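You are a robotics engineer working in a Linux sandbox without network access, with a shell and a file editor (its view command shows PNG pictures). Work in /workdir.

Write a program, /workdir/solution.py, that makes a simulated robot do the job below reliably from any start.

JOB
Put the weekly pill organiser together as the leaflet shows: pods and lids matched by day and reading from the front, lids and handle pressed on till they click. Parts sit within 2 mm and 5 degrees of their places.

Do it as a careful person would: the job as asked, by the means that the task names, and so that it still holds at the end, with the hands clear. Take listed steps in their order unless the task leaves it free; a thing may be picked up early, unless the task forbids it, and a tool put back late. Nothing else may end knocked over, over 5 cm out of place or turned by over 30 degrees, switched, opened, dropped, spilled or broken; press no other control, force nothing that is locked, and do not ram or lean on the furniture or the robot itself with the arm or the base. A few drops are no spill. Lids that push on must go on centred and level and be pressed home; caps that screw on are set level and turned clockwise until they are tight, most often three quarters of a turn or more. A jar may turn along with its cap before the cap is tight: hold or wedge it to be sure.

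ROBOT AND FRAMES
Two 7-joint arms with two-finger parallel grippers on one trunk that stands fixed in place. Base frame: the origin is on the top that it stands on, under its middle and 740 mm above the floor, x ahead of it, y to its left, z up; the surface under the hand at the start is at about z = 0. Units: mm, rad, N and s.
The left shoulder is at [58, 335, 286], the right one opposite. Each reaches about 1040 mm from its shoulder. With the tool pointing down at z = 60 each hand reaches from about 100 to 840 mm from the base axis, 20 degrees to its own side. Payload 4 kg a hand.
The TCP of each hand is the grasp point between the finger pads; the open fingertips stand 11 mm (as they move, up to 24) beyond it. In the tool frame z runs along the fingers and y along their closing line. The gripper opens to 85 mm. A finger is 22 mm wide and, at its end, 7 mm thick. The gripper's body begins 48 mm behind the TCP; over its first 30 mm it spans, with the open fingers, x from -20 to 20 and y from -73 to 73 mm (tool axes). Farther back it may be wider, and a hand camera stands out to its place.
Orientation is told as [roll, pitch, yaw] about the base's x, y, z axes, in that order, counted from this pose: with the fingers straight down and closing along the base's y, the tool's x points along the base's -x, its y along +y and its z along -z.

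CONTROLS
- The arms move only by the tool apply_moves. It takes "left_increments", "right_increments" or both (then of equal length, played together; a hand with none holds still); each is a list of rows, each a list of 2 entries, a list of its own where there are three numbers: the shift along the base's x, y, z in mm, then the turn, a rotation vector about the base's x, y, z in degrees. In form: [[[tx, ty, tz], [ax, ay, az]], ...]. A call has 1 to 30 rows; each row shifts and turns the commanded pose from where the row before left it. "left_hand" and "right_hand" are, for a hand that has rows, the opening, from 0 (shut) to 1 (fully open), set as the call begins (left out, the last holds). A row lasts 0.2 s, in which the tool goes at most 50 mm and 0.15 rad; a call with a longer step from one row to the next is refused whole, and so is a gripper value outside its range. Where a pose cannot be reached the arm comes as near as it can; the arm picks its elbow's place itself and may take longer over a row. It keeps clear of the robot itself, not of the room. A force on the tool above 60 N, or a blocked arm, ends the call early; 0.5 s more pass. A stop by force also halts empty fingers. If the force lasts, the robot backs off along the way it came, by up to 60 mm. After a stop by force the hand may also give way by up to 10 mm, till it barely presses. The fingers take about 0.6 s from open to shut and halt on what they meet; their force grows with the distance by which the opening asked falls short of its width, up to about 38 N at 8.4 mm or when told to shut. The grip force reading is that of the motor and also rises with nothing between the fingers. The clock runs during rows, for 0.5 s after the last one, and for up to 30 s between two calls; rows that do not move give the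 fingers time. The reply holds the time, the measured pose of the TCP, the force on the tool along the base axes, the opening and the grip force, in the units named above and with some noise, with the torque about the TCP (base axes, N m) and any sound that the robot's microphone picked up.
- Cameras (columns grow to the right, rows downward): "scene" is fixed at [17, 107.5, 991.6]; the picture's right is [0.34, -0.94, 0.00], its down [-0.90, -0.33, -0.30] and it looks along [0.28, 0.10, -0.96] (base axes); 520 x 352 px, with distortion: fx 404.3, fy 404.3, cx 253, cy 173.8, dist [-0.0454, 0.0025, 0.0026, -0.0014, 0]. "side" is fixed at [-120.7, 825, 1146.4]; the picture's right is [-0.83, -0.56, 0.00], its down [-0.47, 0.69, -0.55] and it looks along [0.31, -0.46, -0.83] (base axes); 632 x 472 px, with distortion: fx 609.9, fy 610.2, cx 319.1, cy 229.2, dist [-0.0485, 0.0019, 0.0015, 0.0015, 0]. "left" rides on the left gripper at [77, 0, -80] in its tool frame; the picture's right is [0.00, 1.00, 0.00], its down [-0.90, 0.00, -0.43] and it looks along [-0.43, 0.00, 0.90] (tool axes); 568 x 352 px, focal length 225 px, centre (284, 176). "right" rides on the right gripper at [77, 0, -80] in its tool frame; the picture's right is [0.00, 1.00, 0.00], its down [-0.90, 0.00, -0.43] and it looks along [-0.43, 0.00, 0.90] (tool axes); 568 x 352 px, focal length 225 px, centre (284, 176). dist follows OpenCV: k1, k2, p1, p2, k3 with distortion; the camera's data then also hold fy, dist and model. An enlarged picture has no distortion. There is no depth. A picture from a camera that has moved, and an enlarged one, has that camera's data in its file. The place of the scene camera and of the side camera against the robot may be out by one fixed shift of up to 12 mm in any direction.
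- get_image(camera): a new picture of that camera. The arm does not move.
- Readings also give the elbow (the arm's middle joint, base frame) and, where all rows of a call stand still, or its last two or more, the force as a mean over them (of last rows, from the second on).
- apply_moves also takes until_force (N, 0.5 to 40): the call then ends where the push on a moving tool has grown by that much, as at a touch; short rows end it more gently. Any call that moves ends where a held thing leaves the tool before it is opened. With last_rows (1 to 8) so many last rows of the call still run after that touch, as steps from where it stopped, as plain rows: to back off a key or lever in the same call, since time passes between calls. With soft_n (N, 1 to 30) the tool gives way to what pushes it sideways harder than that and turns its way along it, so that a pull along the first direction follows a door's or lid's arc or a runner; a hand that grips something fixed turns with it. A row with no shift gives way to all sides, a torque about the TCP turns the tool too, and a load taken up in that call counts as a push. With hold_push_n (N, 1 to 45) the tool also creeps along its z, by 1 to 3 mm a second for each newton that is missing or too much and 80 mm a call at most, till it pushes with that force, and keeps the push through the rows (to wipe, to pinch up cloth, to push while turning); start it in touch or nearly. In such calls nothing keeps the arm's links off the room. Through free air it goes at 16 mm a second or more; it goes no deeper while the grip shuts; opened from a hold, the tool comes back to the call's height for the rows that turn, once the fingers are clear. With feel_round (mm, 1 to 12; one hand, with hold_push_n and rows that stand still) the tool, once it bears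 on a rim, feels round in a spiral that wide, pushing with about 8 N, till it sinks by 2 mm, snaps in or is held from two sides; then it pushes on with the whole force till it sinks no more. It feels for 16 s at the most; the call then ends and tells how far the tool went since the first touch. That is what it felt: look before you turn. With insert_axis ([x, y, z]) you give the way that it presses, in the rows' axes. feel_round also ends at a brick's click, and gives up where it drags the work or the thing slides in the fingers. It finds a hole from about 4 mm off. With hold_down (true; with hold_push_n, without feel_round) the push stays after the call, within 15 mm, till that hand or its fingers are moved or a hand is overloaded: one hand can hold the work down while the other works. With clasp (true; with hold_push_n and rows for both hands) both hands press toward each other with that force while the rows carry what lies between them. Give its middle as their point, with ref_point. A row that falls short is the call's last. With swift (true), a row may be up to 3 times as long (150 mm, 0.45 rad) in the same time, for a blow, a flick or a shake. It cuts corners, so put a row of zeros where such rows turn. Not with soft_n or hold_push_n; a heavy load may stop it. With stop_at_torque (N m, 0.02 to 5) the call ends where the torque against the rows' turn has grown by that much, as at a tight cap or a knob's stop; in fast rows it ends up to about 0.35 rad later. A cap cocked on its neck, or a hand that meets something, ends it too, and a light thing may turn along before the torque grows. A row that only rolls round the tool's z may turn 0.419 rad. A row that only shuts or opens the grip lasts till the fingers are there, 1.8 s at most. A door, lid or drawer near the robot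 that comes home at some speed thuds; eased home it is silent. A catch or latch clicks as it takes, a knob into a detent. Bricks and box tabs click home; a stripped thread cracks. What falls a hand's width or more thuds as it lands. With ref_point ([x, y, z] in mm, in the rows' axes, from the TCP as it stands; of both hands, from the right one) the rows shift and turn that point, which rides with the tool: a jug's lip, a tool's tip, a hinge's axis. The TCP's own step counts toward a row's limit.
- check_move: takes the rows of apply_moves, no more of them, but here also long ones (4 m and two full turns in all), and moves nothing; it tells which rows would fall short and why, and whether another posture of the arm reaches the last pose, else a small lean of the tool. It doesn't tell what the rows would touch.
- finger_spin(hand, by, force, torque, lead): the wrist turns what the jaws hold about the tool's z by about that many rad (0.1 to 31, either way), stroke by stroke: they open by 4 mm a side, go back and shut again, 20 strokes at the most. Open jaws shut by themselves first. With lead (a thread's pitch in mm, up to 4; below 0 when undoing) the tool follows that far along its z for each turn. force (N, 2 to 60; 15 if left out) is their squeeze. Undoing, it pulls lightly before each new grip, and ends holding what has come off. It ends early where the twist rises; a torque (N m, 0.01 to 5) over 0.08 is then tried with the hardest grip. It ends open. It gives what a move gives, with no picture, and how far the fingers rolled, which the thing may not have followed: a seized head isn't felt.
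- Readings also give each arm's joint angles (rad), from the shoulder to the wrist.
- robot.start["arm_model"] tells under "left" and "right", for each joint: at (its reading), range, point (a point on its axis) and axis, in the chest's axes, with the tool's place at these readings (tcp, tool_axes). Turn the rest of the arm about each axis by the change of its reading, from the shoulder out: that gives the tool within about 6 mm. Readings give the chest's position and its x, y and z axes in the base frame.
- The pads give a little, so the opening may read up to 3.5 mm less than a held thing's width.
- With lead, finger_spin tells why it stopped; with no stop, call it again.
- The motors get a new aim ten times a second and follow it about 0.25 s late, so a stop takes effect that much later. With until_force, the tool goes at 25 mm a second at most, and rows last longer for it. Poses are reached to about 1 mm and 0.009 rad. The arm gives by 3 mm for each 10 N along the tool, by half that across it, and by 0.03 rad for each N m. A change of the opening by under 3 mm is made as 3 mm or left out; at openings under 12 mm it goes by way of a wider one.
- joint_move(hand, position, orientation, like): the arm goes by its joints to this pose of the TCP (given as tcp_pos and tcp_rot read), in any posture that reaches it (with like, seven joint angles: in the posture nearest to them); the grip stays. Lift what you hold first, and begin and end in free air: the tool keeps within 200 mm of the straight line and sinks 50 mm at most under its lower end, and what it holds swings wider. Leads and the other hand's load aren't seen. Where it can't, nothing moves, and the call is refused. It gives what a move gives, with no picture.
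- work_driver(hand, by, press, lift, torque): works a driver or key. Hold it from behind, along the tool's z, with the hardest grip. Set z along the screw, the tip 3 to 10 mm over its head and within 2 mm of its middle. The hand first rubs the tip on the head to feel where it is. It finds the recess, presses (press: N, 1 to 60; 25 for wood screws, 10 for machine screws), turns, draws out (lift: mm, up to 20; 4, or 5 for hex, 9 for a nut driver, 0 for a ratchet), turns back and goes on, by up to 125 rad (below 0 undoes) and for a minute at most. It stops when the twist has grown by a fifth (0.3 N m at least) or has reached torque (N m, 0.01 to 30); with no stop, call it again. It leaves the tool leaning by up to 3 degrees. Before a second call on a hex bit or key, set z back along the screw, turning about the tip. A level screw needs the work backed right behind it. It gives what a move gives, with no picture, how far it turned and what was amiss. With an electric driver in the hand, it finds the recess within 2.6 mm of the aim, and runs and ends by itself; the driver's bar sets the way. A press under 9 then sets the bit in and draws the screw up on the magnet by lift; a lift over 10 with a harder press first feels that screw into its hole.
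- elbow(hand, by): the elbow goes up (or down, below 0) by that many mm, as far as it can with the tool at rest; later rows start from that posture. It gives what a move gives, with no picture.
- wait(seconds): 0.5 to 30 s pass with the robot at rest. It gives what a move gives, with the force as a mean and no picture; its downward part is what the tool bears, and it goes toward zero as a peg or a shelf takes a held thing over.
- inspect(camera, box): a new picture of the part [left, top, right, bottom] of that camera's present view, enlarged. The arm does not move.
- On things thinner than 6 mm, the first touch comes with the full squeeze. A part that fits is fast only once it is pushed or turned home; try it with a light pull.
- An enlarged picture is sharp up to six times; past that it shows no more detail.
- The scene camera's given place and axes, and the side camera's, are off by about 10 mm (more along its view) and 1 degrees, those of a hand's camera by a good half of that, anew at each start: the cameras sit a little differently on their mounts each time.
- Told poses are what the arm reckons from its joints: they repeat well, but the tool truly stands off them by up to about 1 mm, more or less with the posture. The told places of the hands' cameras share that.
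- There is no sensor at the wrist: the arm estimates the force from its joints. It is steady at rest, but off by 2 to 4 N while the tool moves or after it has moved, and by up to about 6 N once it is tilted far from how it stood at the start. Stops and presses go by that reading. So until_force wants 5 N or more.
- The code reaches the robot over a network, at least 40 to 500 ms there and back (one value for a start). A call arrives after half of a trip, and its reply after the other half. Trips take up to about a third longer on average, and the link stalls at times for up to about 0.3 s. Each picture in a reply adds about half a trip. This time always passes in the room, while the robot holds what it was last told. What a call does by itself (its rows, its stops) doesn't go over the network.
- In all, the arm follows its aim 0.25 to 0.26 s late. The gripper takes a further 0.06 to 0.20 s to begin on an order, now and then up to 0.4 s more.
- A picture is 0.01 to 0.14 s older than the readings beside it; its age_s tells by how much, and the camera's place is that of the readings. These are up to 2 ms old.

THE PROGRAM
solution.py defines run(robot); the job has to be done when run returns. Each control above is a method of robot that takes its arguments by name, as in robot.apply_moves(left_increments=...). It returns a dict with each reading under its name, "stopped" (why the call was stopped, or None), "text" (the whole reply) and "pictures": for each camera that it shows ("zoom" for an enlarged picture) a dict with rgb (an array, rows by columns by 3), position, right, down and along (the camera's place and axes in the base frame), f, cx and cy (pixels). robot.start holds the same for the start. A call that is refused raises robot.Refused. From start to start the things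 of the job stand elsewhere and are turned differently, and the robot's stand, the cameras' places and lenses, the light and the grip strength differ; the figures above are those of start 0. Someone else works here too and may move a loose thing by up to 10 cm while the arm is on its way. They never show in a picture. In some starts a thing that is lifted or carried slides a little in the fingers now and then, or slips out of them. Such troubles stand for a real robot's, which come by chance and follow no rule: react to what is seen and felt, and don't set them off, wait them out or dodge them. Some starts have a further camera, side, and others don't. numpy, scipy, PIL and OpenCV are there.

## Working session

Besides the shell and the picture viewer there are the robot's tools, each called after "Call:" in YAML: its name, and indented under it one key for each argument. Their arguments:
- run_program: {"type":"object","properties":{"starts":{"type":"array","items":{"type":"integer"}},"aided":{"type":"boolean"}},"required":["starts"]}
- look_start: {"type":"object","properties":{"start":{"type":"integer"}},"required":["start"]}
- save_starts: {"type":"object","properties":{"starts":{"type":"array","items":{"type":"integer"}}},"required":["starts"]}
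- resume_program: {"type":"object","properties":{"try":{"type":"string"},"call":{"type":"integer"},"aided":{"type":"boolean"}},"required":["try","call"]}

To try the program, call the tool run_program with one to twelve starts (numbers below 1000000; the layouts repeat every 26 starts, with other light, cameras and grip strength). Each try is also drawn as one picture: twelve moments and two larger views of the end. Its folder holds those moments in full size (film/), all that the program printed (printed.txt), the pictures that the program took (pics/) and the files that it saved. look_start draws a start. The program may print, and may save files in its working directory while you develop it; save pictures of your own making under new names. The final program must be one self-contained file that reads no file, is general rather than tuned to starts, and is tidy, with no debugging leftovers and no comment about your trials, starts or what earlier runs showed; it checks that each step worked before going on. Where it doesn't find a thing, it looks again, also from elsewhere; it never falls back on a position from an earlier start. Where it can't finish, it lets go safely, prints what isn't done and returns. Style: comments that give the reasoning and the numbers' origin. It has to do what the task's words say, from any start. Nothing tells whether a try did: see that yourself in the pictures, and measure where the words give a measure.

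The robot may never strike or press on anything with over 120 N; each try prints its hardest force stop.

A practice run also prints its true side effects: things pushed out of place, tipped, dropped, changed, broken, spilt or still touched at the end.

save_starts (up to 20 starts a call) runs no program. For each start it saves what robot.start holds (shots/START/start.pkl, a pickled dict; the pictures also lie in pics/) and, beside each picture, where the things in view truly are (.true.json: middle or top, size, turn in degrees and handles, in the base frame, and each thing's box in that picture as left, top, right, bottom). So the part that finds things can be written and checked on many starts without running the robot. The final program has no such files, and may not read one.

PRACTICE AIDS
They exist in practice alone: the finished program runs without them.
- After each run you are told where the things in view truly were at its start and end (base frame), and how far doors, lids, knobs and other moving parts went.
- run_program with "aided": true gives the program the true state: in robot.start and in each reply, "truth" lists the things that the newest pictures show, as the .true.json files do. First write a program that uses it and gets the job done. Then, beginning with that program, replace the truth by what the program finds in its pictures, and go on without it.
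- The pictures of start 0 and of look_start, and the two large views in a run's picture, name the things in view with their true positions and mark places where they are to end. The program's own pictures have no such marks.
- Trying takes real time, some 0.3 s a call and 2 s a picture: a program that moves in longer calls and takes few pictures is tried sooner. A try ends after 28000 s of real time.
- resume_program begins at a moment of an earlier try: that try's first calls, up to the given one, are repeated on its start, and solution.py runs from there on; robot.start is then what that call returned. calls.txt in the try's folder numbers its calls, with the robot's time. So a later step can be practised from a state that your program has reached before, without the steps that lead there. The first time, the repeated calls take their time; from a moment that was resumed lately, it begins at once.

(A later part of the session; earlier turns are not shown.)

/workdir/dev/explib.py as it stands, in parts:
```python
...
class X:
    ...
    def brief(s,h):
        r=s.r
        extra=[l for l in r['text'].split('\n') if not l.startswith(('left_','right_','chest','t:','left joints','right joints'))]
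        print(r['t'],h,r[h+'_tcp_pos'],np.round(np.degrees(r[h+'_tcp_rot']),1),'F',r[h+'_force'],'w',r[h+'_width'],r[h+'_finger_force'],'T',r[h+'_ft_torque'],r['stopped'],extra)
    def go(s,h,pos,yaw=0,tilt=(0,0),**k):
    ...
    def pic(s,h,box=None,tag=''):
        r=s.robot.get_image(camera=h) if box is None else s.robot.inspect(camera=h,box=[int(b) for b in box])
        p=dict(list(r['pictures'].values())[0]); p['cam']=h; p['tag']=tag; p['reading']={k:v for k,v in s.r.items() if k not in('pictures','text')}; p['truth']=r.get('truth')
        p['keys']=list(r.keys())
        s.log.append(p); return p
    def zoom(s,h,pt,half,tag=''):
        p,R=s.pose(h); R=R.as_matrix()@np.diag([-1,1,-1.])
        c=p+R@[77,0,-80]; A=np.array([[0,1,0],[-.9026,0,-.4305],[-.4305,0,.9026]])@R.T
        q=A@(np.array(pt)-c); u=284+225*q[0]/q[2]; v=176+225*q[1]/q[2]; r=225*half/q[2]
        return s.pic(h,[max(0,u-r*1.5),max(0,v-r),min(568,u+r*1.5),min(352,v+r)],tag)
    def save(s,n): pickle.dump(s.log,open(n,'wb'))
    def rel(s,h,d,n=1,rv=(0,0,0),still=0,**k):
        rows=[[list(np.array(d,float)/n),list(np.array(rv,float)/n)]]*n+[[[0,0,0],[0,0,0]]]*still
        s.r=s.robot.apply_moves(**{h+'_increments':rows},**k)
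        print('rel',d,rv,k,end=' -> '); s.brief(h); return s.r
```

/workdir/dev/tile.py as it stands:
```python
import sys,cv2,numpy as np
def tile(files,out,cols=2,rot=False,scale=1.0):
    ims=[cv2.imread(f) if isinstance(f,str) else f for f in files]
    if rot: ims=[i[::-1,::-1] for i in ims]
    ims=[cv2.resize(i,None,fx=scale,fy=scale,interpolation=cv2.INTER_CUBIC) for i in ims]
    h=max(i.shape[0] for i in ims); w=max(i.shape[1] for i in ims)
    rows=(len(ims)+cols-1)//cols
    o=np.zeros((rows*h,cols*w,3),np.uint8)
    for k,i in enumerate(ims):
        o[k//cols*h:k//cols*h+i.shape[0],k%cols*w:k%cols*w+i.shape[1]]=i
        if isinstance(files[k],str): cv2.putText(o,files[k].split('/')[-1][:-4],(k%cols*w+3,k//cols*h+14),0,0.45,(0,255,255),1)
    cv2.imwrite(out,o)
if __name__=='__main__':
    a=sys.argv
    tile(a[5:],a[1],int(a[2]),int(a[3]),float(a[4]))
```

```bash
cd /workdir; R=$(ls -d runs/* | tail -1); sed 's/(0, 0, 0) //; s/(0, 0) //; s/None \[\]//; s/{} //; s/, / /g' $R/printed.txt | head -n -6; python3 dev/tile.py dev/a.png 4 0 .8 $(ls $R/pics/*.png | grep -v /000_ | sed '7,12d')
```

```text
go [ 380 -330  300] -60 -> 2.6 right [380.3 -329.5 300.5] [  0.1   0.  -59.9] F [-0.5 0.5 0.1] w 85.3 0.1 T [-0.01 -0.01 -0.02] 
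go [250 200 120] 20 -> 5.0 left [249.6 200.5 120.5] [ 0.   0.1 20.2] F [1.3 -0.9 -0.3] w 85.3 0.1 T [0.23 0.15 0.17] 
go [150 190  60] 90 -> 6.9 left [214.3 196.4 98.4] [-0.1  0.1 45.1] F [-0.6 0.9 0.6] w 85.3 0.2 T [-0.18 0.0 0.1] None ['left hand out of reach approached as far as the arm can: row 4 (row 4: joint 4 at its end (1 is at the shoulder); short by 10.0 mm and 0.105 rad)']
rel [0 0 0] -> 7.7 left [214.4 196.2 98.6] [-0.1  0.1 45.1] F [-0.7 0.9 0.5] w 85.3 0.0 T [-0.18 -0.01 0.09] 
rel [0 0 0] -> 8.5 left [214.4 196.2 98.5] [-0.1  0.1 45.1] F [-0.7 0.9 0.5] w 85.3 0.0 T [-0.18 -0.01 0.1] 
rel [0.3 0 0] -> 9.3 left [214.4 196.2 98.5] [-0.1  0.1 45.1] F [-0.7 0.8 0.5] w 85.3 0.0 T [-0.17 -0.01 0.1] 
rel [0.3 0 0] -> 10.1 left [214.4 196.2 98.5] [-0.1  0.1 45.1] F [-0.6 0.8 0.6] w 85.3 0.1 T [-0.17 0.02 0.11] 
rel [0.3 0 0] -> 10.9 left [214.4 196.2 98.5] [-0.1  0.1 45.1] F [-0.5 0.9 0.4] w 85.3 0.0 T [-0.18 0.02 0.1] 
rel [0.3 0 0] -> 11.7 left [215.4 196.2 98.6] [-0.2  0.1 45.1] F [-1.1 0.3 1.0] w 85.3 0.2 T [-0.19 -0.08 0.11] 
rel [-0.3 0 0] -> 12.5 left [215.3 196.2 98.6] [-0.1  0.1 45.1] F [-1.0 0.2 1.0] w 85.3 0.1 T [-0.17 -0.07 0.1] 
rel [-0.3 0 0] -> 13.3 left [214.2 196.3 98.7] [-0.1  0.1 45. ] F [-0.2 0.1 1.3] w 85.3 0.1 T [-0.05 0.13 0.03] 
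rel [-0.3 0 0] -> 14.1 left [214.3 196.2 98.7] [-0.1  0.1 45.1] F [-0.3 0.2 1.5] w 85.3 0.1 T [-0.08 0.13 0.04] 
rel [-0.3 0 0] -> 14.9 left [214.3 196.2 98.7] [-0.1  0.1 45.1] F [-0.2 0.1 1.4] w 85.3 0.0 T [-0.04 0.14 0.04] 
rel [0 1 0] -> 15.7 left [214.1 197.1 98.7] [-0.1  0.2 45.1] F [-1.1 0.3 1.2] w 85.3 0.0 T [-0.1 -0.01 0.06] 
rel [0 -1 0] -> 16.5 left [214.2 196.0 98.7] [-0.2  0.1 45. ] F [-1.7 0.1 1.4] w 85.3 0.1 T [-0.08 -0.09 0.06] 
rel [0 0 10] -> 17.3 left [213.7 195.8 108.8] [-0.2  0.1 45.1] F [-2.1 0.2 -0.1] w 85.3 0.1 T [-0.19 -0.27 -0.09] 
rel [0 0 -10] -> 18.2 left [214.2 195.6 98.6] [-0.1  0.2 45.1] F [-0.3 -0.4 -0.7] w 85.3 0.1 T [0.16 -0.04 0.03] 
rel [0 0 10] -> 18.9 left [213.6 195.7 108.6] [-0.2  0.1 45.1] F [-1.6 -2.8 -0.3] w 85.3 0.1 T [0.46 -0.13 -0.17] 
rel [0 0 -10] -> 19.8 left [213.7 196.2 98.4] [-0.1  0.2 45. ] F [1.3 -0.6 -1.2] w 85.3 0.1 T [-0.06 0.37 0.07] 
rel [0 0 10] -> 20.6 left [213.7 196.1 108.7] [-0.2  0.1 45.1] F [-0.9 -0.5 -2.5] w 85.3 0.0 T [0.03 -0.05 0.07] 
rel [0 0 -10] -> 21.4 left [213.4 195.8 98.8] [-0.1  0.2 45. ] F [1.0 0.4 0.5] w 85.3 0.0 T [0.03 0.27 0.2] 
go [150 190  35] 90 -> 22.6 left [212.1 195.8 97.2] [ 0.1 -0.1 46.4] F [0.6 0.8 -0.4] w 85.3 0.0 T [-0.12 0.11 0.02] None ['left hand out of reach approached as far as the arm can: row 1 (row 1: joint 4 at its end (1 is at the shoulder); short by 12.0 mm and 0.105 rad)']
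rel [0 0 0] -> 23.8 left [212.0 195.8 97.2] [ 0.1 -0.1 46.4] F [0.7 0.5 -0.3] w 85.3 0.0 T [-0.08 0.12 0.02] 
rel [0 0 -28] {'until_force': 6} -> 29.0 left [215.4 192.9 78.3] [ 0.5  0.2 46.4] F [-0.8 0.1 1.0] w 85.3 0.1 T [-0.03 -0.12 0.07] None ['left hand out of reach approached as far as the arm can: row 23 (row 23: joint 4 at its end (1 is at the shoulder); short by 3.0 mm and 0.0 rad)']
rel [0 0 0] -> 30.2 left [215.5 192.8 78.3] [ 0.5  0.2 46.4] F [-0.9 0.0 1.0] w 85.3 0.1 T [-0.03 -0.14 0.07] 
rel [0 0 -1] -> 31.4 left [215.4 192.7 77.1] [ 0.9 -0.2 46.4] F [0.7 -0.3 0.4] w 85.3 0.0 T [0.14 0.07 0.08] 
rel [0 0 -1] -> 32.6 left [215.3 193.0 75.9] [ 0.9 -0.2 46.3] F [1.0 -1.0 0.4] w 85.3 0.0 T [0.13 0.09 0.16] 
go [150 190  35] 90 -> 33.4 left [214.4 191.8 76.0] [ 0.9 -0.2 47.4] F [1.1 1.7 -0.1] w 85.3 0.0 T [-0.21 0.2 0.2] None ['left hand out of reach approached as far as the arm can: row 1 (row 1: joint 4 at its end (1 is at the shoulder); short by 12.0 mm and 0.105 rad)']
go [150 190  35] 90 -> 34.7 left [212.9 190.7 75.2] [ 1.3  0.  49.3] F [1.6 1.0 -0.1] w 49.3 0.1 T [-0.19 0.25 0.21] None ['left hand out of reach approached as far as the arm can: row 1 (row 1: joint 4 at its end (1 is at the shoulder); short by 11.0 mm and 0.087 rad)']
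rel [0 0 0] -> 35.9 left [212.9 190.7 75.2] [ 1.3  0.  49.3] F [1.6 0.8 -0.2] w 49.3 0.0 T [-0.18 0.25 0.21] 
rel [0 0 -28] {'until_force': 6} -> 42.1 left [216.5 187.5 50.0] [ 1.8  0.  49.3] F [0.0 -0.2 -2.7] w 49.3 0.1 T [0.12 0.03 0.19] 
rel [0 0 0] -> 43.3 left [216.6 187.7 50.1] [ 1.7  0.  49.3] F [-0.1 -0.1 -2.6] w 49.3 0.1 T [0.11 0.02 0.17] 
rel [0 0 -1] -> 44.6 left [216.3 187.6 49.2] [ 1.8  0.  49.3] F [-0.2 0.0 -2.7] w 49.3 0.0 T [0.09 0.08 0.15] 
rel [0 0 -1] -> 45.8 left [216.7 187.6 48.7] [ 2.2  0.  49.3] F [-0.7 -1.1 -1.6] w 49.3 0.0 T [0.25 -0.11 0.11] 
go [150 190  35] 90 -> 46.5 left [216.5 187.4 48.5] [ 2.2  0.  50.1] F [-1.0 -0.6 -1.4] w 49.3 0.0 T [0.16 -0.19 0.11] None ['left hand out of reach approached as far as the arm can: row 1 (row 1: joint 4 at its end (1 is at the shoulder); short by 11.0 mm and 0.105 rad)']
go [150 190  35] 90 -> 47.9 left [213.8 186.9 48.7] [ 2.2  0.  51.6] F [1.0 1.2 -1.0] w 4.0 0.1 T [0.04 0.23 -0.1] None ['left hand out of reach approached as far as the arm can: row 1 (row 1: joint 4 at its end (1 is at the shoulder); short by 12.0 mm and 0.122 rad)']
rel [0 0 0] -> 49.0 left [213.8 186.9 48.7] [ 2.2  0.  51.6] F [0.9 1.2 -0.9] w 4.0 0.1 T [0.04 0.22 -0.1] 
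rel [0 0 -28] {'until_force': 6} -> 52.0 left [215.2 186.1 39.3] [ 2.5 -0.4 51.5] F [-2.1 -0.9 0.9] w 4.0 0.1 T [0.14 -0.32 0.27] stopped in row 12 (left hand): the force on the tool changed by as much as was asked; the commanded pose now lies on the row's line as far along as the tool got ["stopped in row 12 (left hand): the force on the tool changed by as much as was asked; the commanded pose now lies on the row's line as far along as the tool got"]
rel [0 0 0] -> 53.3 left [215.2 186.1 39.4] [ 2.5 -0.4 51.5] F [-2.1 -1.0 1.2] w 4.0 0.0 T [0.17 -0.3 0.26] 
rel [0 0 -1] -> 54.5 left [215.2 186.0 39.4] [ 2.5 -0.4 51.5] F [-2.2 -0.5 4.2] w 3.6 0.0 T [0.1 -0.29 0.26] 
rel [0 0 -1] -> 55.7 left [215.4 186.0 39.4] [ 2.8  0.  51.5] F [-2.2 -0.3 4.4] w 3.6 0.1 T [0.1 -0.28 0.14] 
go [150 190  35] 90 -> 56.5 left [215.4 186.0 39.4] [ 2.8  0.  51.5] F [-2.3 -0.4 4.4] w 3.6 0.1 T [0.12 -0.3 0.15] None ['left hand out of reach approached as far as the arm can: row 1 (row 1: joint 4 at its end (1 is at the shoulder); short by 14.0 mm and 0.14 rad)']
go [150 190  90] 90 -> 57.8 left [210.5 184.1 43.7] [ 3.  -0.2 55.2] F [1.1 0.5 -0.6] w 64.1 0.1 T [0.07 0.28 0.04] None ['left hand out of reach approached as far as the arm can: row 1 (row 1: joint 4 at its end (1 is at the shoulder); short by 10.0 mm and 0.07 rad)']
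go [140 104  90] 86 -> 59.6 left [139.6 103.9 90.3] [-0.2 -0.1 86.1] F [1.1 0.5 1.3] w 64.1 0.0 T [-0.03 0.45 -0.04] 
go [140.  104.   37.5] 86 -> 61.2 left [140.2 104.2 37.8] [ 0.   0.1 86.2] F [0.0 0.6 1.9] w 64.1 0.2 T [-0.13 0.17 0.1] 
rel [0 0 0] {'left_hand': 0} -> 63.0 left [140.3 104.1 37.9] [ 0.   0.1 86.1] F [0.3 1.4 5.3] w 50.0 37.6 T [-0.15 0.22 0.07] 
rel [0 0 0] -> 64.0 left [140.3 104.0 37.9] [ 0.   0.2 86.1] F [0.3 1.1 5.3] w 50.0 37.7 T [-0.13 0.22 0.08] 
rel [0 0 50] -> 65.4 left [140.6 104.6 87.5] [ 0.   0.1 86.2] F [-1.3 0.2 0.1] w 50.0 37.3 T [-0.22 -0.14 0.12] 
go [255.7  60.4  68. ] 90 -> 67.1 left [255.7 60.1 67.2] [ 0.1 -0.1 90.2] F [0.2 1.1 -0.6] w 50.0 37.8 T [-0.24 0.02 0.17] 
go [255.7  60.4  58. ] 90 -> 68.6 left [255.7 60.2 58.7] [ 0.1 -0.1 89.7] F [1.6 1.5 0.2] w 50.0 37.9 T [-0.22 0.32 0.16] 
rel [0 0 -20] {'until_force': 6} -> 71.3 left [255.5 60.0 42.8] [ 0.1 -0.1 89.7] F [0.2 0.9 0.6] w 50.0 37.6 T [-0.07 0.16 0.31] stopped in row 10 (left hand): the force on the tool changed by as much as was asked; the commanded pose now lies on the row's line as far along as the tool got ["stopped in row 10 (left hand): the force on the tool changed by as much as was asked; the commanded pose now lies on the row's line as far along as the tool got"]
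rel [0 0 0] -> 72.3 left [255.5 60.0 42.9] [ 0.1 -0.1 89.7] F [0.1 1.6 0.4] w 50.0 37.8 T [-0.1 0.14 0.3] 
[('pill caddy' [250.0 24.0 9.0] -90.0 0 [0.0 17.0]) ('yellow day pod' [256.0 60.0 19.0] -90.0 0 [5.0 33.0])]
rel [0 0 15.100000000000001] -> 73.7 left [255.6 60.5 57.5] [ 0.  -0.1 89.7] F [-0.6 0.0 -1.9] w 50.0 37.0 T [-0.02 -0.26 0.15] 
go [255.7  59.8  58. ] 90 -> 74.9 left [255.9 59.5 58.4] [ 0.1 -0.1 90.2] F [-1.7 -0.7 -1.3] w 50.0 37.7 T [0.02 -0.35 0.09] 
rel [0 0 -20] {'until_force': 6} -> 76.5 left [255.3 59.7 53.0] [ 0.1 -0.2 90.2] F [0.3 0.5 -1.0] w 50.0 37.5 T [-0.06 0.14 0.27] stopped in row 5 (left hand): the force on the tool changed by as much as was asked; the commanded pose now lies on the row's line as far along as the tool got ["stopped in row 5 (left hand): the force on the tool changed by as much as was asked; the commanded pose now lies on the row's line as far along as the tool got"]
rel [0 0 0] -> 77.5 left [255.6 59.6 53.1] [ 0.1 -0.1 90.2] F [0.4 0.4 -1.0] w 50.0 38.0 T [-0.04 0.14 0.27] 
[('pill caddy' [250.0 24.0 9.0] -90.0 0 [0.0 17.0]) ('yellow day pod' [256.0 60.0 29.0] -90.0 0 [15.0 44.0])]
rel [0 0 4.899999999999999] -> 78.8 left [256.1 59.5 58.4] [ 0.  -0.1 90.2] F [-0.6 1.0 -0.4] w 50.0 37.4 T [-0.15 -0.14 0.0] 
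go [255.7  59.2  58. ] 90 -> 80.0 left [255.5 59.5 57.4] [ 0.1  0.4 90.2] F [-1.3 1.9 -0.4] w 50.0 37.9 T [-0.12 -0.17 0.1] 
rel [0 0 -20] {'until_force': 6} -> 81.4 left [255.2 59.8 53.1] [ 0.1  0.3 90.1] F [-1.4 -0.8 1.6] w 50.0 37.9 T [0.27 -0.08 0.17] stopped in row 4 (left hand): the force on the tool changed by as much as was asked; the commanded pose now lies on the row's line as far along as the tool got ["stopped in row 4 (left hand): the force on the tool changed by as much as was asked; the commanded pose now lies on the row's line as far along as the tool got"]
rel [0 0 0] -> 82.4 left [255.4 59.8 53.1] [ 0.1  0.3 90.1] F [-1.3 -0.7 1.8] w 50.0 37.7 T [0.28 -0.08 0.16] 
[('pill caddy' [250.0 24.0 9.0] -90.0 0 [0.0 17.0]) ('yellow day pod' [256.0 60.0 29.0] -90.0 0 [15.0 43.0])]
rel [0 0 4.899999999999999] -> 83.8 left [255.6 59.8 58.3] [ 0.   0.4 90.2] F [-1.9 -1.3 1.0] w 50.0 38.1 T [0.21 -0.11 -0.04] 
go [255.7  58.6  58. ] 90 -> 85.0 left [255.5 58.4 57.3] [ 0.1 -0.1 89.7] F [-1.1 0.3 0.9] w 50.0 37.8 T [0.0 0.02 0.05] 
rel [0 0 -20] {'until_force': 6} -> 86.3 left [255.4 58.0 54.6] [ 0.1 -0.1 89.7] F [-0.5 -0.5 -0.1] w 50.0 37.5 T [0.14 0.07 0.09] stopped in row 3 (left hand): the force on the tool changed by as much as was asked; the commanded pose now lies on the row's line as far along as the tool got ["stopped in row 3 (left hand): the force on the tool changed by as much as was asked; the commanded pose now lies on the row's line as far along as the tool got"]
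rel [0 0 0] -> 87.3 left [255.4 58.0 54.6] [ 0.1 -0.1 89.7] F [-0.6 -0.5 -0.3] w 50.0 37.6 T [0.11 0.05 0.08] 
[('pill caddy' [250.0 24.0 9.0] -90.0 0 [0.0 17.0]) ('yellow day pod' [255.0 58.0 31.0] -90.0 0 [17.0 45.0])]
rel [0 0 3.3999999999999986] -> 88.7 left [255.7 58.2 57.8] [ 0.  -0.1 89.7] F [-1.0 0.8 -1.4] w 50.0 37.7 T [-0.1 -0.01 -0.06] 
go [255.7  58.   58. ] 90 -> 89.8 left [255.7 58.1 57.8] [ 0.  -0.1 90.2] F [-0.7 -0.1 -1.0] w 50.0 38.2 T [0.04 0.04 0.03] 
rel [0 0 -20] {'until_force': 6} -> 91.2 left [255.8 57.8 54.9] [ 0.1 -0.1 90.2] F [-0.9 -0.4 0.4] w 50.0 37.6 T [-0.02 0.01 0.21] stopped in row 4 (left hand): the force on the tool changed by as much as was asked; the commanded pose now lies on the row's line as far along as the tool got ["stopped in row 4 (left hand): the force on the tool changed by as much as was asked; the commanded pose now lies on the row's line as far along as the tool got"]
rel [0 0 0] -> 92.2 left [255.8 57.8 54.9] [ 0.1 -0.1 90.2] F [-1.1 -0.5 0.3] w 50.0 37.6 T [-0.01 0.0 0.22] 
[('pill caddy' [250.0 24.0 9.0] -90.0 0 [0.0 17.0]) ('yellow day pod' [256.0 58.0 31.0] -90.0 0 [17.0 45.0])]
rel [0 0 3.1000000000000014] -> 93.5 left [255.5 57.6 57.4] [ 0.  -0.1 90.2] F [-0.4 0.4 -0.2] w 50.0 37.9 T [-0.21 0.13 0.16] 
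go [255.7  61.   58. ] 90 -> 94.8 left [255.3 61.7 58.3] [ 0.  -0.1 90.2] F [-0.6 -1.8 -0.9] w 50.0 37.4 T [0.09 0.03 0.13] 
rel [0 0 -20] {'until_force': 6} -> 96.4 left [255.7 60.8 53.2] [ 0.  -0.2 90.2] F [-1.7 1.0 0.3] w 50.0 37.7 T [-0.26 -0.09 0.2] stopped in row 5 (left hand): the force on the tool changed by as much as was asked; the commanded pose now lies on the row's line as far along as the tool got ["stopped in row 5 (left hand): the force on the tool changed by as much as was asked; the commanded pose now lies on the row's line as far along as the tool got"]
rel [0 0 0] -> 97.4 left [255.5 61.2 53.0] [ 0.  -0.1 90.2] F [-0.6 1.7 0.8] w 50.0 37.5 T [-0.31 -0.05 0.16] 
[('pill caddy' [250.0 26.0 9.0] -90.0 0 [0.0 17.0]) ('yellow day pod' [256.0 62.0 29.0] -90.0 0 [15.0 43.0])]
rel [0 0 5.0] -> 98.8 left [255.6 61.3 58.1] [ 0.  -0.1 90.2] F [-1.0 0.7 -0.6] w 50.0 37.6 T [-0.06 -0.21 0.05] 
go [255.7  61.6  58. ] 90 -> 100.0 left [255.5 61.2 57.9] [ 0.  -0.1 89.7] F [-1.3 1.2 -0.6] w 50.0 36.9 T [-0.15 -0.24 0.04] 
rel [0 0 -20] {'until_force': 6} -> 102.5 left [255.5 61.5 42.8] [ 0.1 -0.1 89.7] F [-0.6 1.6 1.1] w 50.0 37.7 T [-0.28 -0.14 0.19] stopped in row 10 (left hand): the force on the tool changed by as much as was asked; the commanded pose now lies on the row's line as far along as the tool got ["stopped in row 10 (left hand): the force on the tool changed by as much as was asked; the commanded pose now lies on the row's line as far along as the tool got"]
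rel [0 0 0] -> 103.5 left [255.5 61.4 42.8] [ 0.1 -0.1 89.7] F [-0.8 1.8 1.0] w 50.0 37.5 T [-0.28 -0.13 0.18] 
[('pill caddy' [250.0 26.0 9.0] -90.0 0 [0.0 17.0]) ('yellow day pod' [256.0 62.0 19.0] -90.0 0 [5.0 33.0])]
rel [0 0 15.200000000000003] -> 104.9 left [256.0 61.5 58.6] [ 0.  -0.1 89.7] F [0.0 2.3 -1.9] w 50.0 37.6 T [-0.48 0.08 0.04] 
go [255.7  62.2  58. ] 90 -> 106.1 left [256.1 62.5 57.2] [ 0.   0.4 90.2] F [-0.7 -0.7 -0.9] w 50.0 37.3 T [-0.03 -0.08 0.27] 
rel [0 0 -20] {'until_force': 6} -> 108.7 left [255.5 62.4 42.6] [ 0.1  0.3 90.2] F [-0.9 0.8 0.1] w 50.0 37.7 T [-0.04 0.03 0.2] stopped in row 10 (left hand): the force on the tool changed by as much as was asked; the commanded pose now lies on the row's line as far along as the tool got ["stopped in row 10 (left hand): the force on the tool changed by as much as was asked; the commanded pose now lies on the row's line as far along as the tool got"]
rel [0 0 0] -> 109.7 left [255.7 62.4 42.6] [ 0.1  0.3 90.2] F [-0.6 0.9 -0.2] w 50.0 37.5 T [-0.07 0.05 0.19] 
[('pill caddy' [250.0 26.0 9.0] -90.0 0 [0.0 17.0]) ('yellow day pod' [256.0 62.0 19.0] -90.0 0 [5.0 33.0])]
rel [0 0 15.399999999999999] -> 111.1 left [255.7 62.5 58.6] [ 0.   0.4 90.3] F [-0.9 1.2 -1.2] w 50.0 37.6 T [-0.17 -0.15 0.06] 
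go [255.7  62.8  58. ] 90 -> 112.4 left [255.4 62.4 57.1] [ 0.  -0.1 89.7] F [-0.5 1.0 -1.1] w 50.0 37.5 T [-0.09 -0.08 0.09] 
rel [0 0 -20] {'until_force': 6} -> 114.8 left [256.1 62.7 42.8] [ 0.1 -0.1 89.7] F [-1.6 -0.5 2.4] w 50.0 37.5 T [0.1 -0.2 0.15] stopped in row 9 (left hand): the force on the tool changed by as much as was asked; the commanded pose now lies on the row's line as far along as the tool got ["stopped in row 9 (left hand): the force on the tool changed by as much as was asked; the commanded pose now lies on the row's line as far along as the tool got"]
rel [0 0 0] -> 115.8 left [256.0 62.7 42.8] [ 0.  -0.1 89.7] F [-1.6 -0.5 2.3] w 50.0 37.2 T [0.1 -0.22 0.14] 
[('pill caddy' [250.0 27.0 9.0] -90.0 0 [0.0 17.0]) ('yellow day pod' [256.0 63.0 19.0] -90.0 0 [5.0 33.0])]
rel [0 0 15.200000000000003] -> 117.2 left [255.7 62.9 58.2] [ 0.  -0.1 89.7] F [-1.4 0.5 -1.2] w 50.0 37.0 T [-0.19 -0.28 -0.06] 
go [257.2  61.9  56. ] 90 -> 118.3 left [256.8 62.2 55.7] [ 0.  -0.1 89.7] F [-1.6 0.7 0.2] w 50.0 38.1 T [-0.23 -0.37 -0.04] 
rel [0 0 0] {'hold_push_n': 10 'feel_round': 4} -> 123.6 left [256.0 62.7 42.9] [ 0.2 -0.1 90.1] F [-1.1 1.6 3.4] w 50.0 37.6 T [-0.17 -0.03 0.32] stopped in row 3 (left hand): it sank and bears again or is held from two sides; the commanded pose is now the measured one ['the left tool went since the first touch: [-0.5 1.0 -11.0]' 'stopped in row 3 (left hand): it sank and bears again or is held from two sides; the commanded pose is now the measured one']
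rel [0 0 0] {'left_hand': 0.72} -> 124.8 left [256.0 62.7 42.8] [ 0.2 -0.1 90.1] F [-1.1 1.1 2.5] w 61.9 0.1 T [-0.16 -0.01 0.3] 
rel [0 0 60] -> 126.0 left [256.0 62.7 103.1] [ 0.1  0.  90.1] F [0.0 0.4 0.7] w 61.6 0.1 T [-0.05 -0.04 0.05] 
[('pill caddy' [250.0 27.0 9.0] -90.0 0 [0.0 17.0]) ('yellow day pod' [256.0 63.0 19.0] -90.0 0 [5.0 33.0])]
go [300 350 250] 90 -> 128.8 left [300.1 349.8 249.4] [ 0.2  0.  90.1] F [-0.5 0.0 0.8] w 61.6 0.0 T [0.09 0.03 0.26] 
go [ 187 -173   90] -89 -> 134.3 right [187.9 -171.8 91.1] [ -0.2  -0.3 -89. ] F [-0.6 1.9 0.5] w 64.1 0.1 T [-0.23 -0.15 -0.06] 
go [ 187.  -173.    27.5] -89 -> 135.1 right [188.0 -171.8 91.2] [ -0.2  -0.3 -89. ] F [-0.7 1.9 0.5] w 64.1 0.0 T [-0.23 -0.15 -0.07] None ['right hand out of reach approached as far as the arm can: row 1 (row 1: joint 4 at its end (1 is at the shoulder); short by 33.0 mm and 0.017 rad)']
rel [0 0 0] {'right_hand': 0} -> 136.6 right [188.0 -171.8 91.1] [ -0.2  -0.3 -89. ] F [-0.6 2.0 0.5] w 0.0 30.8 T [-0.25 -0.15 -0.06] 
rel [0 0 0] -> 137.6 right [188.0 -171.8 91.1] [ -0.2  -0.3 -89. ] F [-0.7 1.9 0.5] w 0.0 31.4 T [-0.24 -0.15 -0.07] 
rel [0 0 50] -> 139.0 right [187.6 -171.9 140.5] [ -0.2  -0.2 -88.9] F [-0.3 0.2 0.4] w 0.0 30.3 T [0.07 0.04 -0.02] 
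go [255.7  60.4  72. ] -90 -> 141.2 right [255.2 60.2 72.4] [  0.1   0.  -90.1] F [-2.0 0.0 0.2] w 0.0 30.3 T [-0.02 -0.42 0.02] 
go [255.7  63.4  65. ] -90 -> 142.7 right [255.8 62.9 65.3] [  0.1   0.  -90.1] F [-0.8 1.0 0.7] w 0.0 30.5 T [-0.04 -0.25 0.14] 
rel [0 0 -16] {'until_force': 6} -> 144.9 right [255.7 63.6 48.7] [  0.1   0.  -90. ] F [-1.0 1.3 0.5] w 0.0 30.6 T [-0.06 -0.16 0.17] 
rel [0 0 0] -> 145.9 right [256.0 63.6 49.1] [  0.2   0.1 -90.1] F [-1.1 1.3 0.4] w 0.0 30.1 T [-0.06 -0.15 0.18] 
[('pill caddy' [250.0 27.0 9.0] -90.0 0 [0.0 17.0]) ('yellow day pod' [256.0 63.0 19.0] -90.0 0 [5.0 33.0]) ('yellow pod lid' [187.0 -173.0 7.0] -89.0 0 [0.0 13.0])]
rel [0 0 0] {'hold_push_n': 25 'feel_round': 3} -> 164.3 right [257.5 60.4 31.9] [  0.2   0.2 -91. ] F [4.1 3.7 7.3] w 0.0 28.5 T [0.03 -0.12 -0.07] None ['the right tool went since the first touch: [1.6 -2.9 0.1]']
rel [0 0 0] {'right_hand': 0.72} -> 170.3 right [257.6 61.2 34.4] [  0.3   0.3 -90.8] F [-0.8 1.9 5.0] w 65.2 0.1 T [-0.1 -0.12 -0.09] 
rel [0 0 60] -> 172.0 right [254.0 57.7 87.7] [ -0.1  -0.1 -89.9] F [-0.3 -0.6 -0.7] w 61.9 0.1 T [0.17 -0.07 -0.16] 
[('pill caddy' [251.0 27.0 9.0] -90.0 0 [0.0 17.0]) ('yellow day pod' [257.0 63.0 19.0] -90.0 0 [5.0 33.0]) ('yellow pod lid' [187.0 -173.0 7.0] -89.0 0 [0.0 13.0])]
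go [399 -34 120] -127 -> 174.1 right [399.3 -34.1 120.0] [  -0.2    0.1 -127.2] F [-1.2 1.7 -0.8] w 42.8 0.1 T [-0.3 -0.09 0.04] 
go [399 -34  72] -127 -> 175.7 right [398.3 -33.9 71.8] [   0.4   -0.1 -126.7] F [-0.3 0.5 1.4] w 42.8 0.0 T [-0.02 -0.17 0.1] 
rel [0 0 0] {'right_hand': 0} -> 177.1 right [398.4 -33.8 72.0] [   0.4   -0.1 -126.7] F [-0.1 0.4 1.5] w 20.2 38.0 T [-0.05 -0.12 0.13] 
rel [0 0 0] -> 178.1 right [398.4 -33.8 72.0] [   0.4   -0.1 -126.7] F [-0.2 1.0 0.7] w 20.2 37.9 T [-0.05 -0.25 0.15] 
rel [0 0 60] -> 179.3 right [398.5 -33.6 132.7] [   0.4   -0.1 -126.8] F [-1.4 0.4 -1.0] w 20.2 37.4 T [0.06 -0.13 -0.13] 
go [255.7  24.4 132. ] -90 -> 181.3 right [256.0 24.5 131.5] [ -0.2  -0.1 -90.1] F [-1.1 1.3 -1.5] w 20.2 38.1 T [-0.32 -0.05 -0.01] 
go [255.7  24.4  95. ] -90 -> 182.5 right [255.3 24.3 95.0] [ -0.2  -0.1 -90.1] F [-0.1 -0.3 -0.5] w 20.2 37.6 T [0.14 0.03 0.06] 
```

View /workdir/dev/a.png

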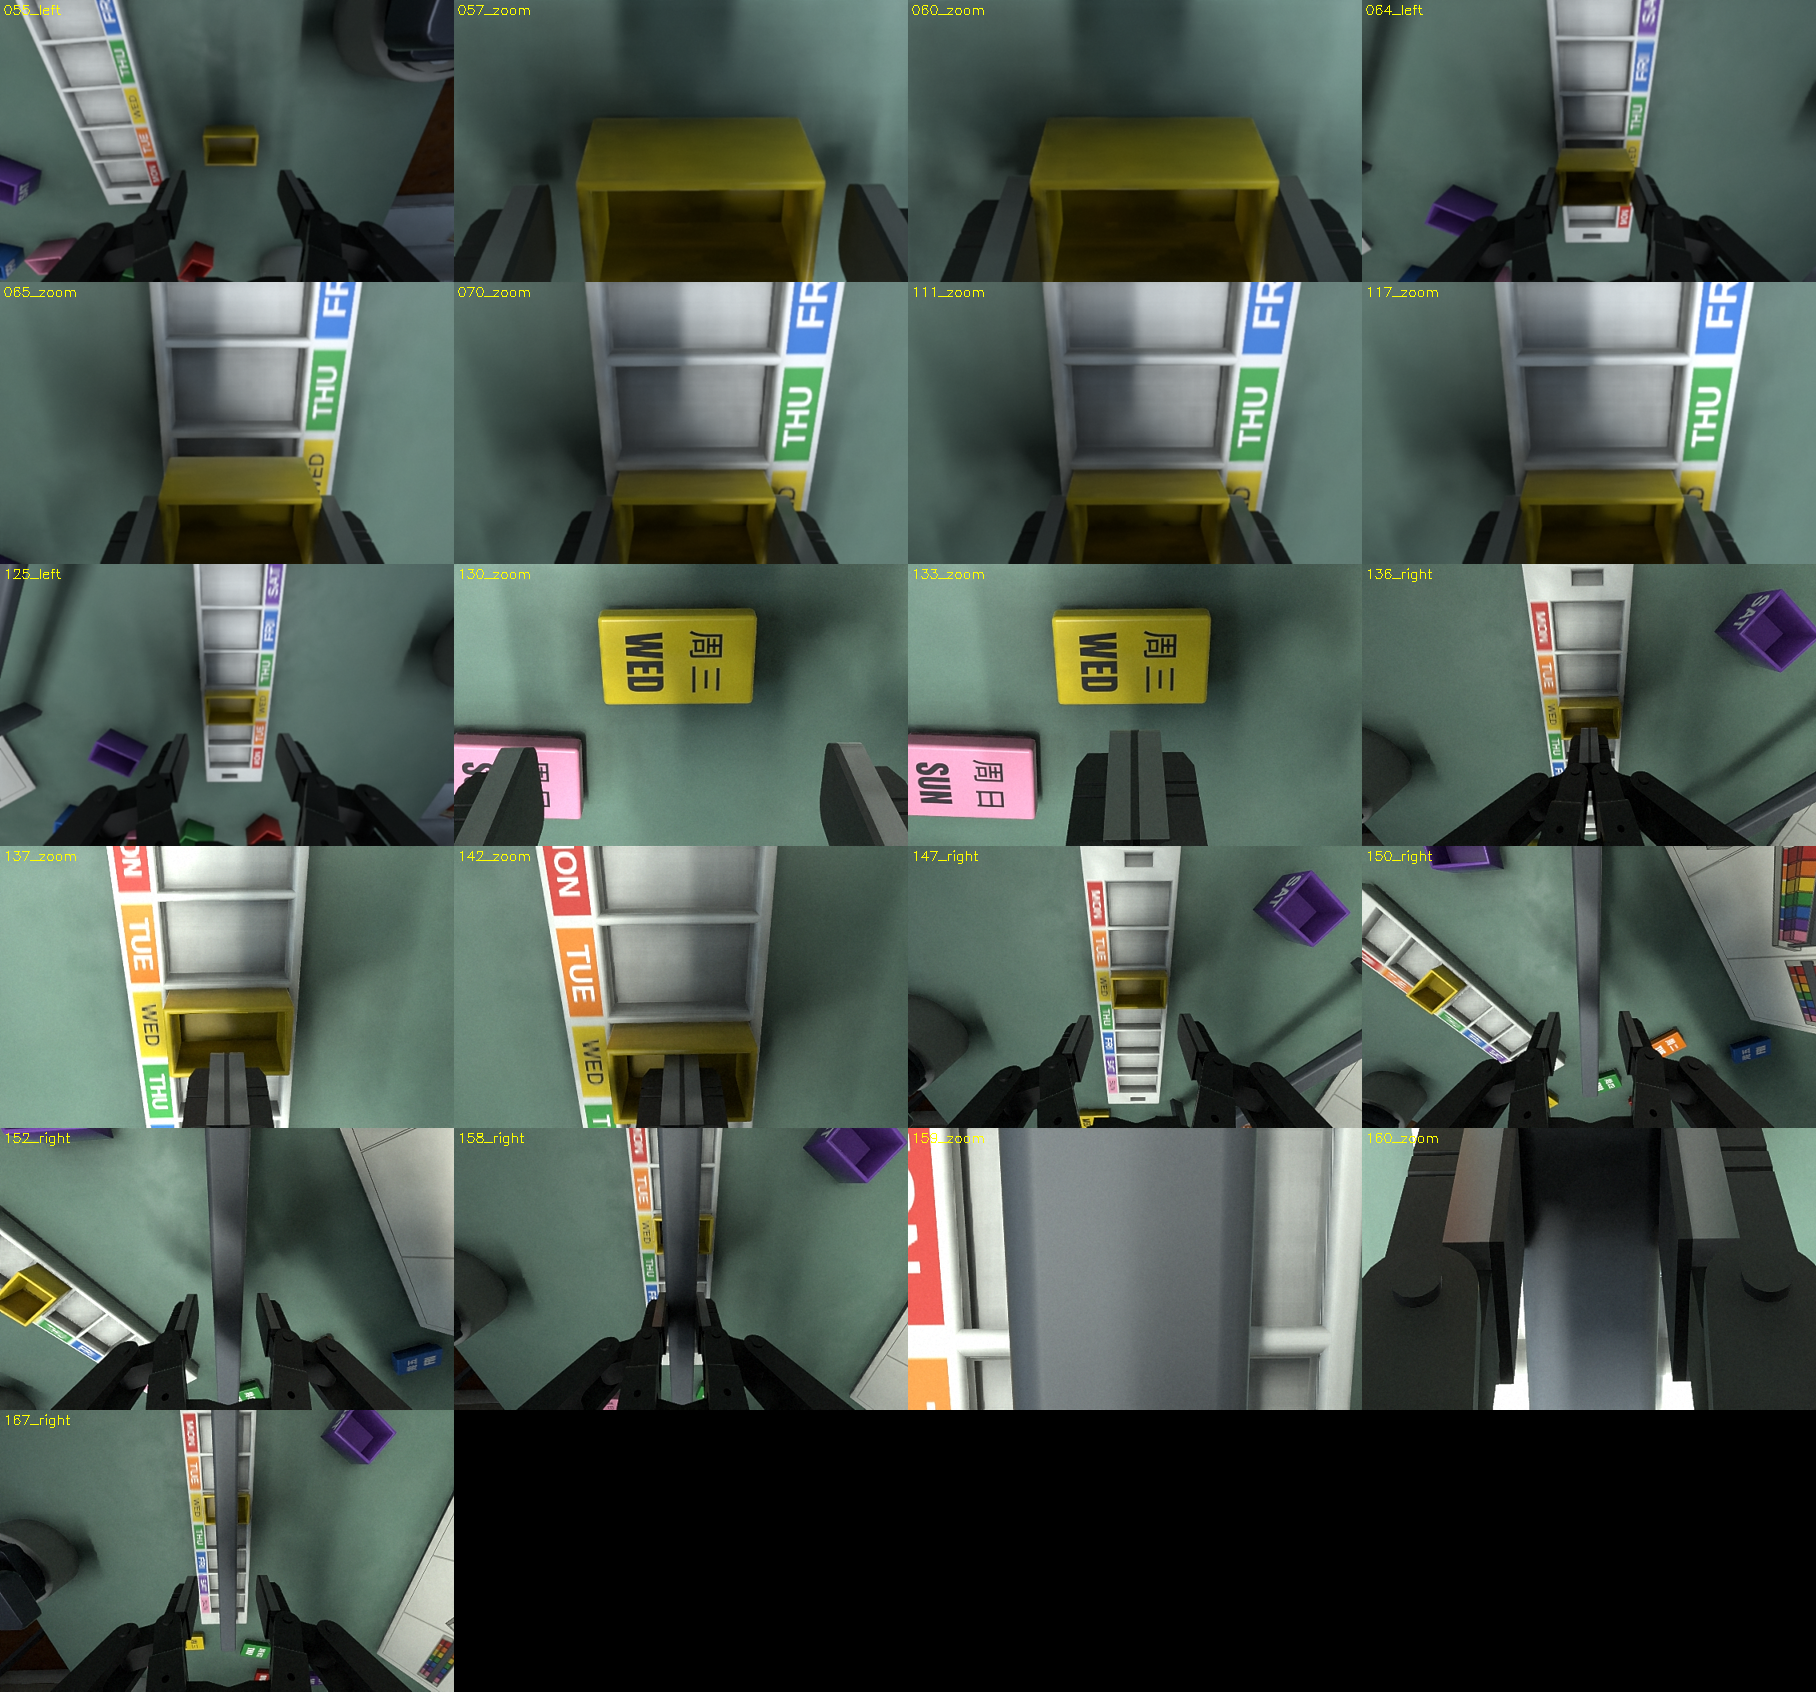

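```bash
cd /workdir
python3 - <<'E'
s=open('/workdir/dev/explib.py').read()
s=s.replace("r['stopped'],extra)","[e[:130] for e in extra])").replace(",'T',r[h+'_ft_torque']","")
open('/workdir/dev/explib.py','w').write(s)
E
cat dev/explib.py - > solution.py <<'E'
np.set_printoptions(suppress=True)
def run(robot):
    x=X(robot)
    def tr(h,names,box=None):
        p=x.pic(h,box); print([ (t['name'],t['centre'],t['yaw'],t['tilt'],t['foot_top_z']) for t in p['truth'] if t['name'] in names])
    def chk(h,rows):
        r=robot.check_move(**{h+'_increments':rows}); print('CHECK',{k:v for k,v in r.items() if k not in('truth','pictures')})
    x.go('right',[120,-650,300],-90)
    x.go('left',[250,24,200],90)
    chk('left',[[[-100,-354,0],[0,0,0]],[[0,0,-165],[0,0,0]]])
    chk('left',[[[-70,-354,0],[0,0,0]],[[0,0,-165],[0,0,0]]])
    chk('left',[[[-100,-354,0],[0,0,90]],[[0,0,-165],[0,0,0]]])
    chk('left',[[[-220,-24,0],[0,0,0]],[[0,0,-165],[0,0,0]]])
    chk('left',[[[0,0,0],[0,0,300]]])
    x.go('left',[140,104,90],86,left_hand=.72)
    x.pic('left');
    x.go('left',[140,104,37.5],86)
    x.rel('left',[0,0,0],left_hand=0)
    x.rel('left',[0,0,50],3)
    x.go('left',[255.7,40.4,88],90); x.pic('left',[142,70,426,246],tag='hover pod')
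    x.go('left',[255.7,60.4,58],90)
    x.rel('left',[0,0,0],3,hold_push_n=10,feel_round=4)
    x.rel('left',[0,0,0],left_hand=.72)
    x.rel('left',[0,0,80],3)
    x.go('left',[220,100,200],170); x.pic('left',tag='stand')
    x.go('left',[220,100,200],200,(0,-30)); x.pic('left',tag='stand')
    x.go('left',[220,-100,200],160,(0,-30)); x.pic('left',tag='stand')
    x.go('left',[60,-170,200],90,(0,-30)); x.pic('left',tag='stand')
    x.go('left',[300,100,300],90)
    x.go('left',[300,450,300],90)
    x.go('right',[350,-350,250],-90)
    x.go('right',[240,-110,40],-90)
    for a in (.2,.2,.2,.2): x.rel('right',[0,0,2],1,(0,0,a))
    for a in (.2,.2,.2):
        x.r=robot.apply_moves(right_increments=[[[0,0,2],[0,0,1.5]],[[0,0,-2],[0,0,a-1.5]]]); x.brief('right')
    for w in (1,.58,0):
        x.go('right',[240,-110,32],-90,right_hand=w); x.rel('right',[0,0,0],3)
        x.rel('right',[0,0,-26],13,until_force=6)
        x.rel('right',[0,0,20])
    x.rel('right',[0,0,70],2,right_hand=.72)
    x.go('right',[303,-198,100],-104); x.pic('right',[142,70,426,246],tag='above lid')
    x.go('right',[303,-198,27.5],-104)
    x.rel('right',[0,0,0],right_hand=0)
    x.rel('right',[0,0,90],3)
    x.go('right',[255.7,40.4,118],-90)
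    x.go('left',[255,270,130],180); x.go('left',[255,230,110],265,(0,-50)); x.zoom('left',[255,40,95],40,'lid side')
    x.go('right',[255.7,40.4,95],-90); x.pic('right',[142,70,426,246],tag='hover lid')
    N=('pill caddy','yellow day pod','green pod lid')
    for dy in (2.4,1.6,.8,0):
        x.go('right',[255.7,60.4+dy,65],-90)
        x.rel('right',[0,0,-16],8,until_force=6)
        tr('right',N,[194,110,374,250])
        if x.r['right_tcp_pos'][2]<57.5: break
        x.rel('right',[0,0,65-x.r['right_tcp_pos'][2]],3)
    x.zoom('left',[255,60,35],30,'lid side')
    for i in range(8):
        x.rel('right',[0,0,-1.2],1,still=2)
        if 'heard' in x.r['text']: break
    x.zoom('left',[255,60,35],30,'lid side')
    x.rel('right',[0,0,0],right_hand=.72)
    x.rel('right',[0,0,60],3)
    tr('right',N,[142,70,426,246])
    x.save('exp3.pkl')
E
```

```text
(no output)
```

Call:
run_program:
  starts: [16]
  aided: true

```text
start 16: the program ran to its end; ended at 119 s after 84 calls; force stops 1, the hardest at 60 N; side effects: none; picture: runs/006_start16/film.png
truly, at the start (base frame, mm): pill caddy middle [250.0, 24.0, 9.0], turned -90.0 degrees; red day pod middle [200.0, 292.0, 14.0], turned 146.0 degrees; orange day pod middle [405.0, 340.0, 14.0], turned -64.0 degrees; yellow day pod middle [140.0, 104.0, 14.0], turned -94.0 degrees; green day pod middle [308.0, 300.0, 14.0], turned -121.0 degrees; blue day pod middle [483.0, 263.0, 14.0], turned -115.0 degrees; purple day pod middle [389.0, 129.0, 14.0], turned -124.0 degrees; pink day pod middle [392.0, 262.0, 14.0], turned -85.0 degrees; red pod lid middle [331.0, -281.0, 7.0], turned -98.0 degrees; orange pod lid middle [420.0, -187.0, 7.0], turned -91.0 degrees; yellow pod lid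 middle [187.0, -173.0, 7.0], turned -89.0 degrees; green pod lid middle [303.0, -198.0, 7.0], turned -104.0 degrees; blue pod lid middle [514.0, -273.0, 7.0], turned 76.0 degrees; purple pod lid middle [430.0, -290.0, 7.0], turned -82.0 degrees; pink pod lid middle [127.0, -222.0, 7.0], turned -92.0 degrees; caddy handle middle [399.0, -34.0, 32.0], turned -127.0 degrees
truly, at the end (base frame, mm): pill caddy middle [250.0, 24.0, 9.0], turned -90.0 degrees; red day pod middle [200.0, 292.0, 14.0], turned 146.0 degrees; orange day pod middle [405.0, 340.0, 14.0], turned -64.0 degrees; yellow day pod middle [256.0, 60.0, 19.0], turned -90.0 degrees; green day pod middle [308.0, 300.0, 14.0], turned -121.0 degrees; blue day pod middle [483.0, 263.0, 14.0], turned -115.0 degrees; purple day pod middle [389.0, 129.0, 14.0], turned -124.0 degrees; pink day pod middle [392.0, 262.0, 14.0], turned -85.0 degrees; red pod lid middle [331.0, -281.0, 7.0], turned -98.0 degrees; orange pod lid middle [420.0, -187.0, 7.0], turned -91.0 degrees; yellow pod lid middle [187.0, -173.0, 7.0], turned -89.0 degrees; green pod lid middle [256.0, 60.0, 35.0], turned -90.0 degrees; blue pod lid middle [514.0, -273.0, 7.0], turned 76.0 degrees; purple pod lid middle [430.0, -290.0, 7.0], turned -82.0 degrees; pink pod lid middle [127.0, -222.0, 7.0], turned -92.0 degrees; caddy handle middle [389.0, -16.0, 10.0], turned -122.0 degrees
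, 38.0], -90.0, 0, [32.0, 45.0])]
rel [0, 0, 5.200000000000003] (0, 0, 0) {} -> 103.6 right [255.7, 61.9, 64.8] [  0.   -0.3 -90. ] F [-2.7, 0.8, -0.2] w 50.0 37.6 ['stops so far: 1, the hardest at 60 N']
go [255.7  61.2  65. ] -90 (0, 0) -> 104.8 right [255.8, 60.8, 65.8] [  0.    0.2 -90. ] F [-0.7, 1.1, 0.7] w 50.0 38.3 ['stops so far: 1, the hardest at 60 N']
rel [0, 0, -16] (0, 0, 0) {'until_force': 6} -> 106.9 right [256.3, 61.1, 57.4] [  0.    0.2 -90. ] F [-1.3, 0.0, 1.5] w 50.0 37.6 ['stops so far: 1, the hardest at 60 N', "stopped in row 7 (right hand): the force on the tool changed by as much as was asked; the commanded pose now lies on the row's lin"]
[('pill caddy', [250.0, 24.0, 9.0], -90.0, 0, [0.0, 17.0]), ('yellow day pod', [256.0, 60.0, 19.0], -90.0, 0, [5.0, 33.0]), ('green pod lid', [256.0, 60.0, 36.0], -90.0, 0, [29.0, 42.0])]
rel [0, 0, -1.2] (0, 0, 0) {} -> 108.4 right [255.9, 61.3, 57.4] [  0.1   0.2 -90. ] F [-0.9, -0.2, 3.1] w 50.0 37.6 ['stops so far: 1, the hardest at 60 N']
rel [0, 0, -1.2] (0, 0, 0) {} -> 109.6 right [256.0, 61.6, 57.3] [  0.1   0.2 -90. ] F [-1.0, -0.5, 5.1] w 50.0 37.3 ['stops so far: 1, the hardest at 60 N']
rel [0, 0, -1.2] (0, 0, 0) {} -> 110.8 right [256.1, 61.8, 57.0] [  0.1   0.2 -90. ] F [-1.3, -1.1, 7.4] w 50.0 38.1 ['stops so far: 1, the hardest at 60 N']
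rel [0, 0, -1.2] (0, 0, 0) {} -> 112.1 right [256.2, 61.8, 56.8] [  0.1   0.3 -90. ] F [-1.6, -1.3, 11.4] w 50.0 37.9 ['stops so far: 1, the hardest at 60 N']
rel [0, 0, -1.2] (0, 0, 0) {} -> 113.3 right [256.3, 61.8, 56.7] [  0.1   0.3 -90. ] F [-2.0, -1.8, 13.7] w 50.0 38.2 ['stops so far: 1, the hardest at 60 N']
rel [0, 0, -1.2] (0, 0, 0) {} -> 114.5 right [256.4, 61.8, 56.6] [  0.2   0.3 -90. ] F [-2.2, -2.4, 15.8] w 50.0 38.2 ['stops so far: 1, the hardest at 60 N']
rel [0, 0, -1.2] (0, 0, 0) {} -> 115.7 right [256.2, 61.5, 56.0] [  0.2   0.2 -90. ] F [-0.3, -2.4, 16.6] w 50.0 38.0 ['heard: snap', 'stops so far: 1, the hardest at 60 N']
rel [0, 0, 0] (0, 0, 0) {'right_hand': 0.72} -> 117.3 right [255.8, 61.2, 56.1] [  0.    0.1 -90. ] F [-0.8, 1.0, 1.0] w 61.9 0.2 ['stops so far: 1, the hardest at 60 N']
rel [0, 0, 60] (0, 0, 0) {} -> 118.5 right [256.0, 60.8, 109.3] [  0.1   0.2 -90.1] F [-0.8, 1.0, -0.7] w 61.9 0.0 ['stops so far: 1, the hardest at 60 N']
[('pill caddy', [250.0, 24.0, 9.0], -90.0, 0, [0.0, 17.0]), ('yellow day pod', [256.0, 60.0, 19.0], -90.0, 0, [5.0, 33.0]), ('green pod lid', [256.0, 60.0, 35.0], -90.0, 0, [28.0, 41.0])]
```

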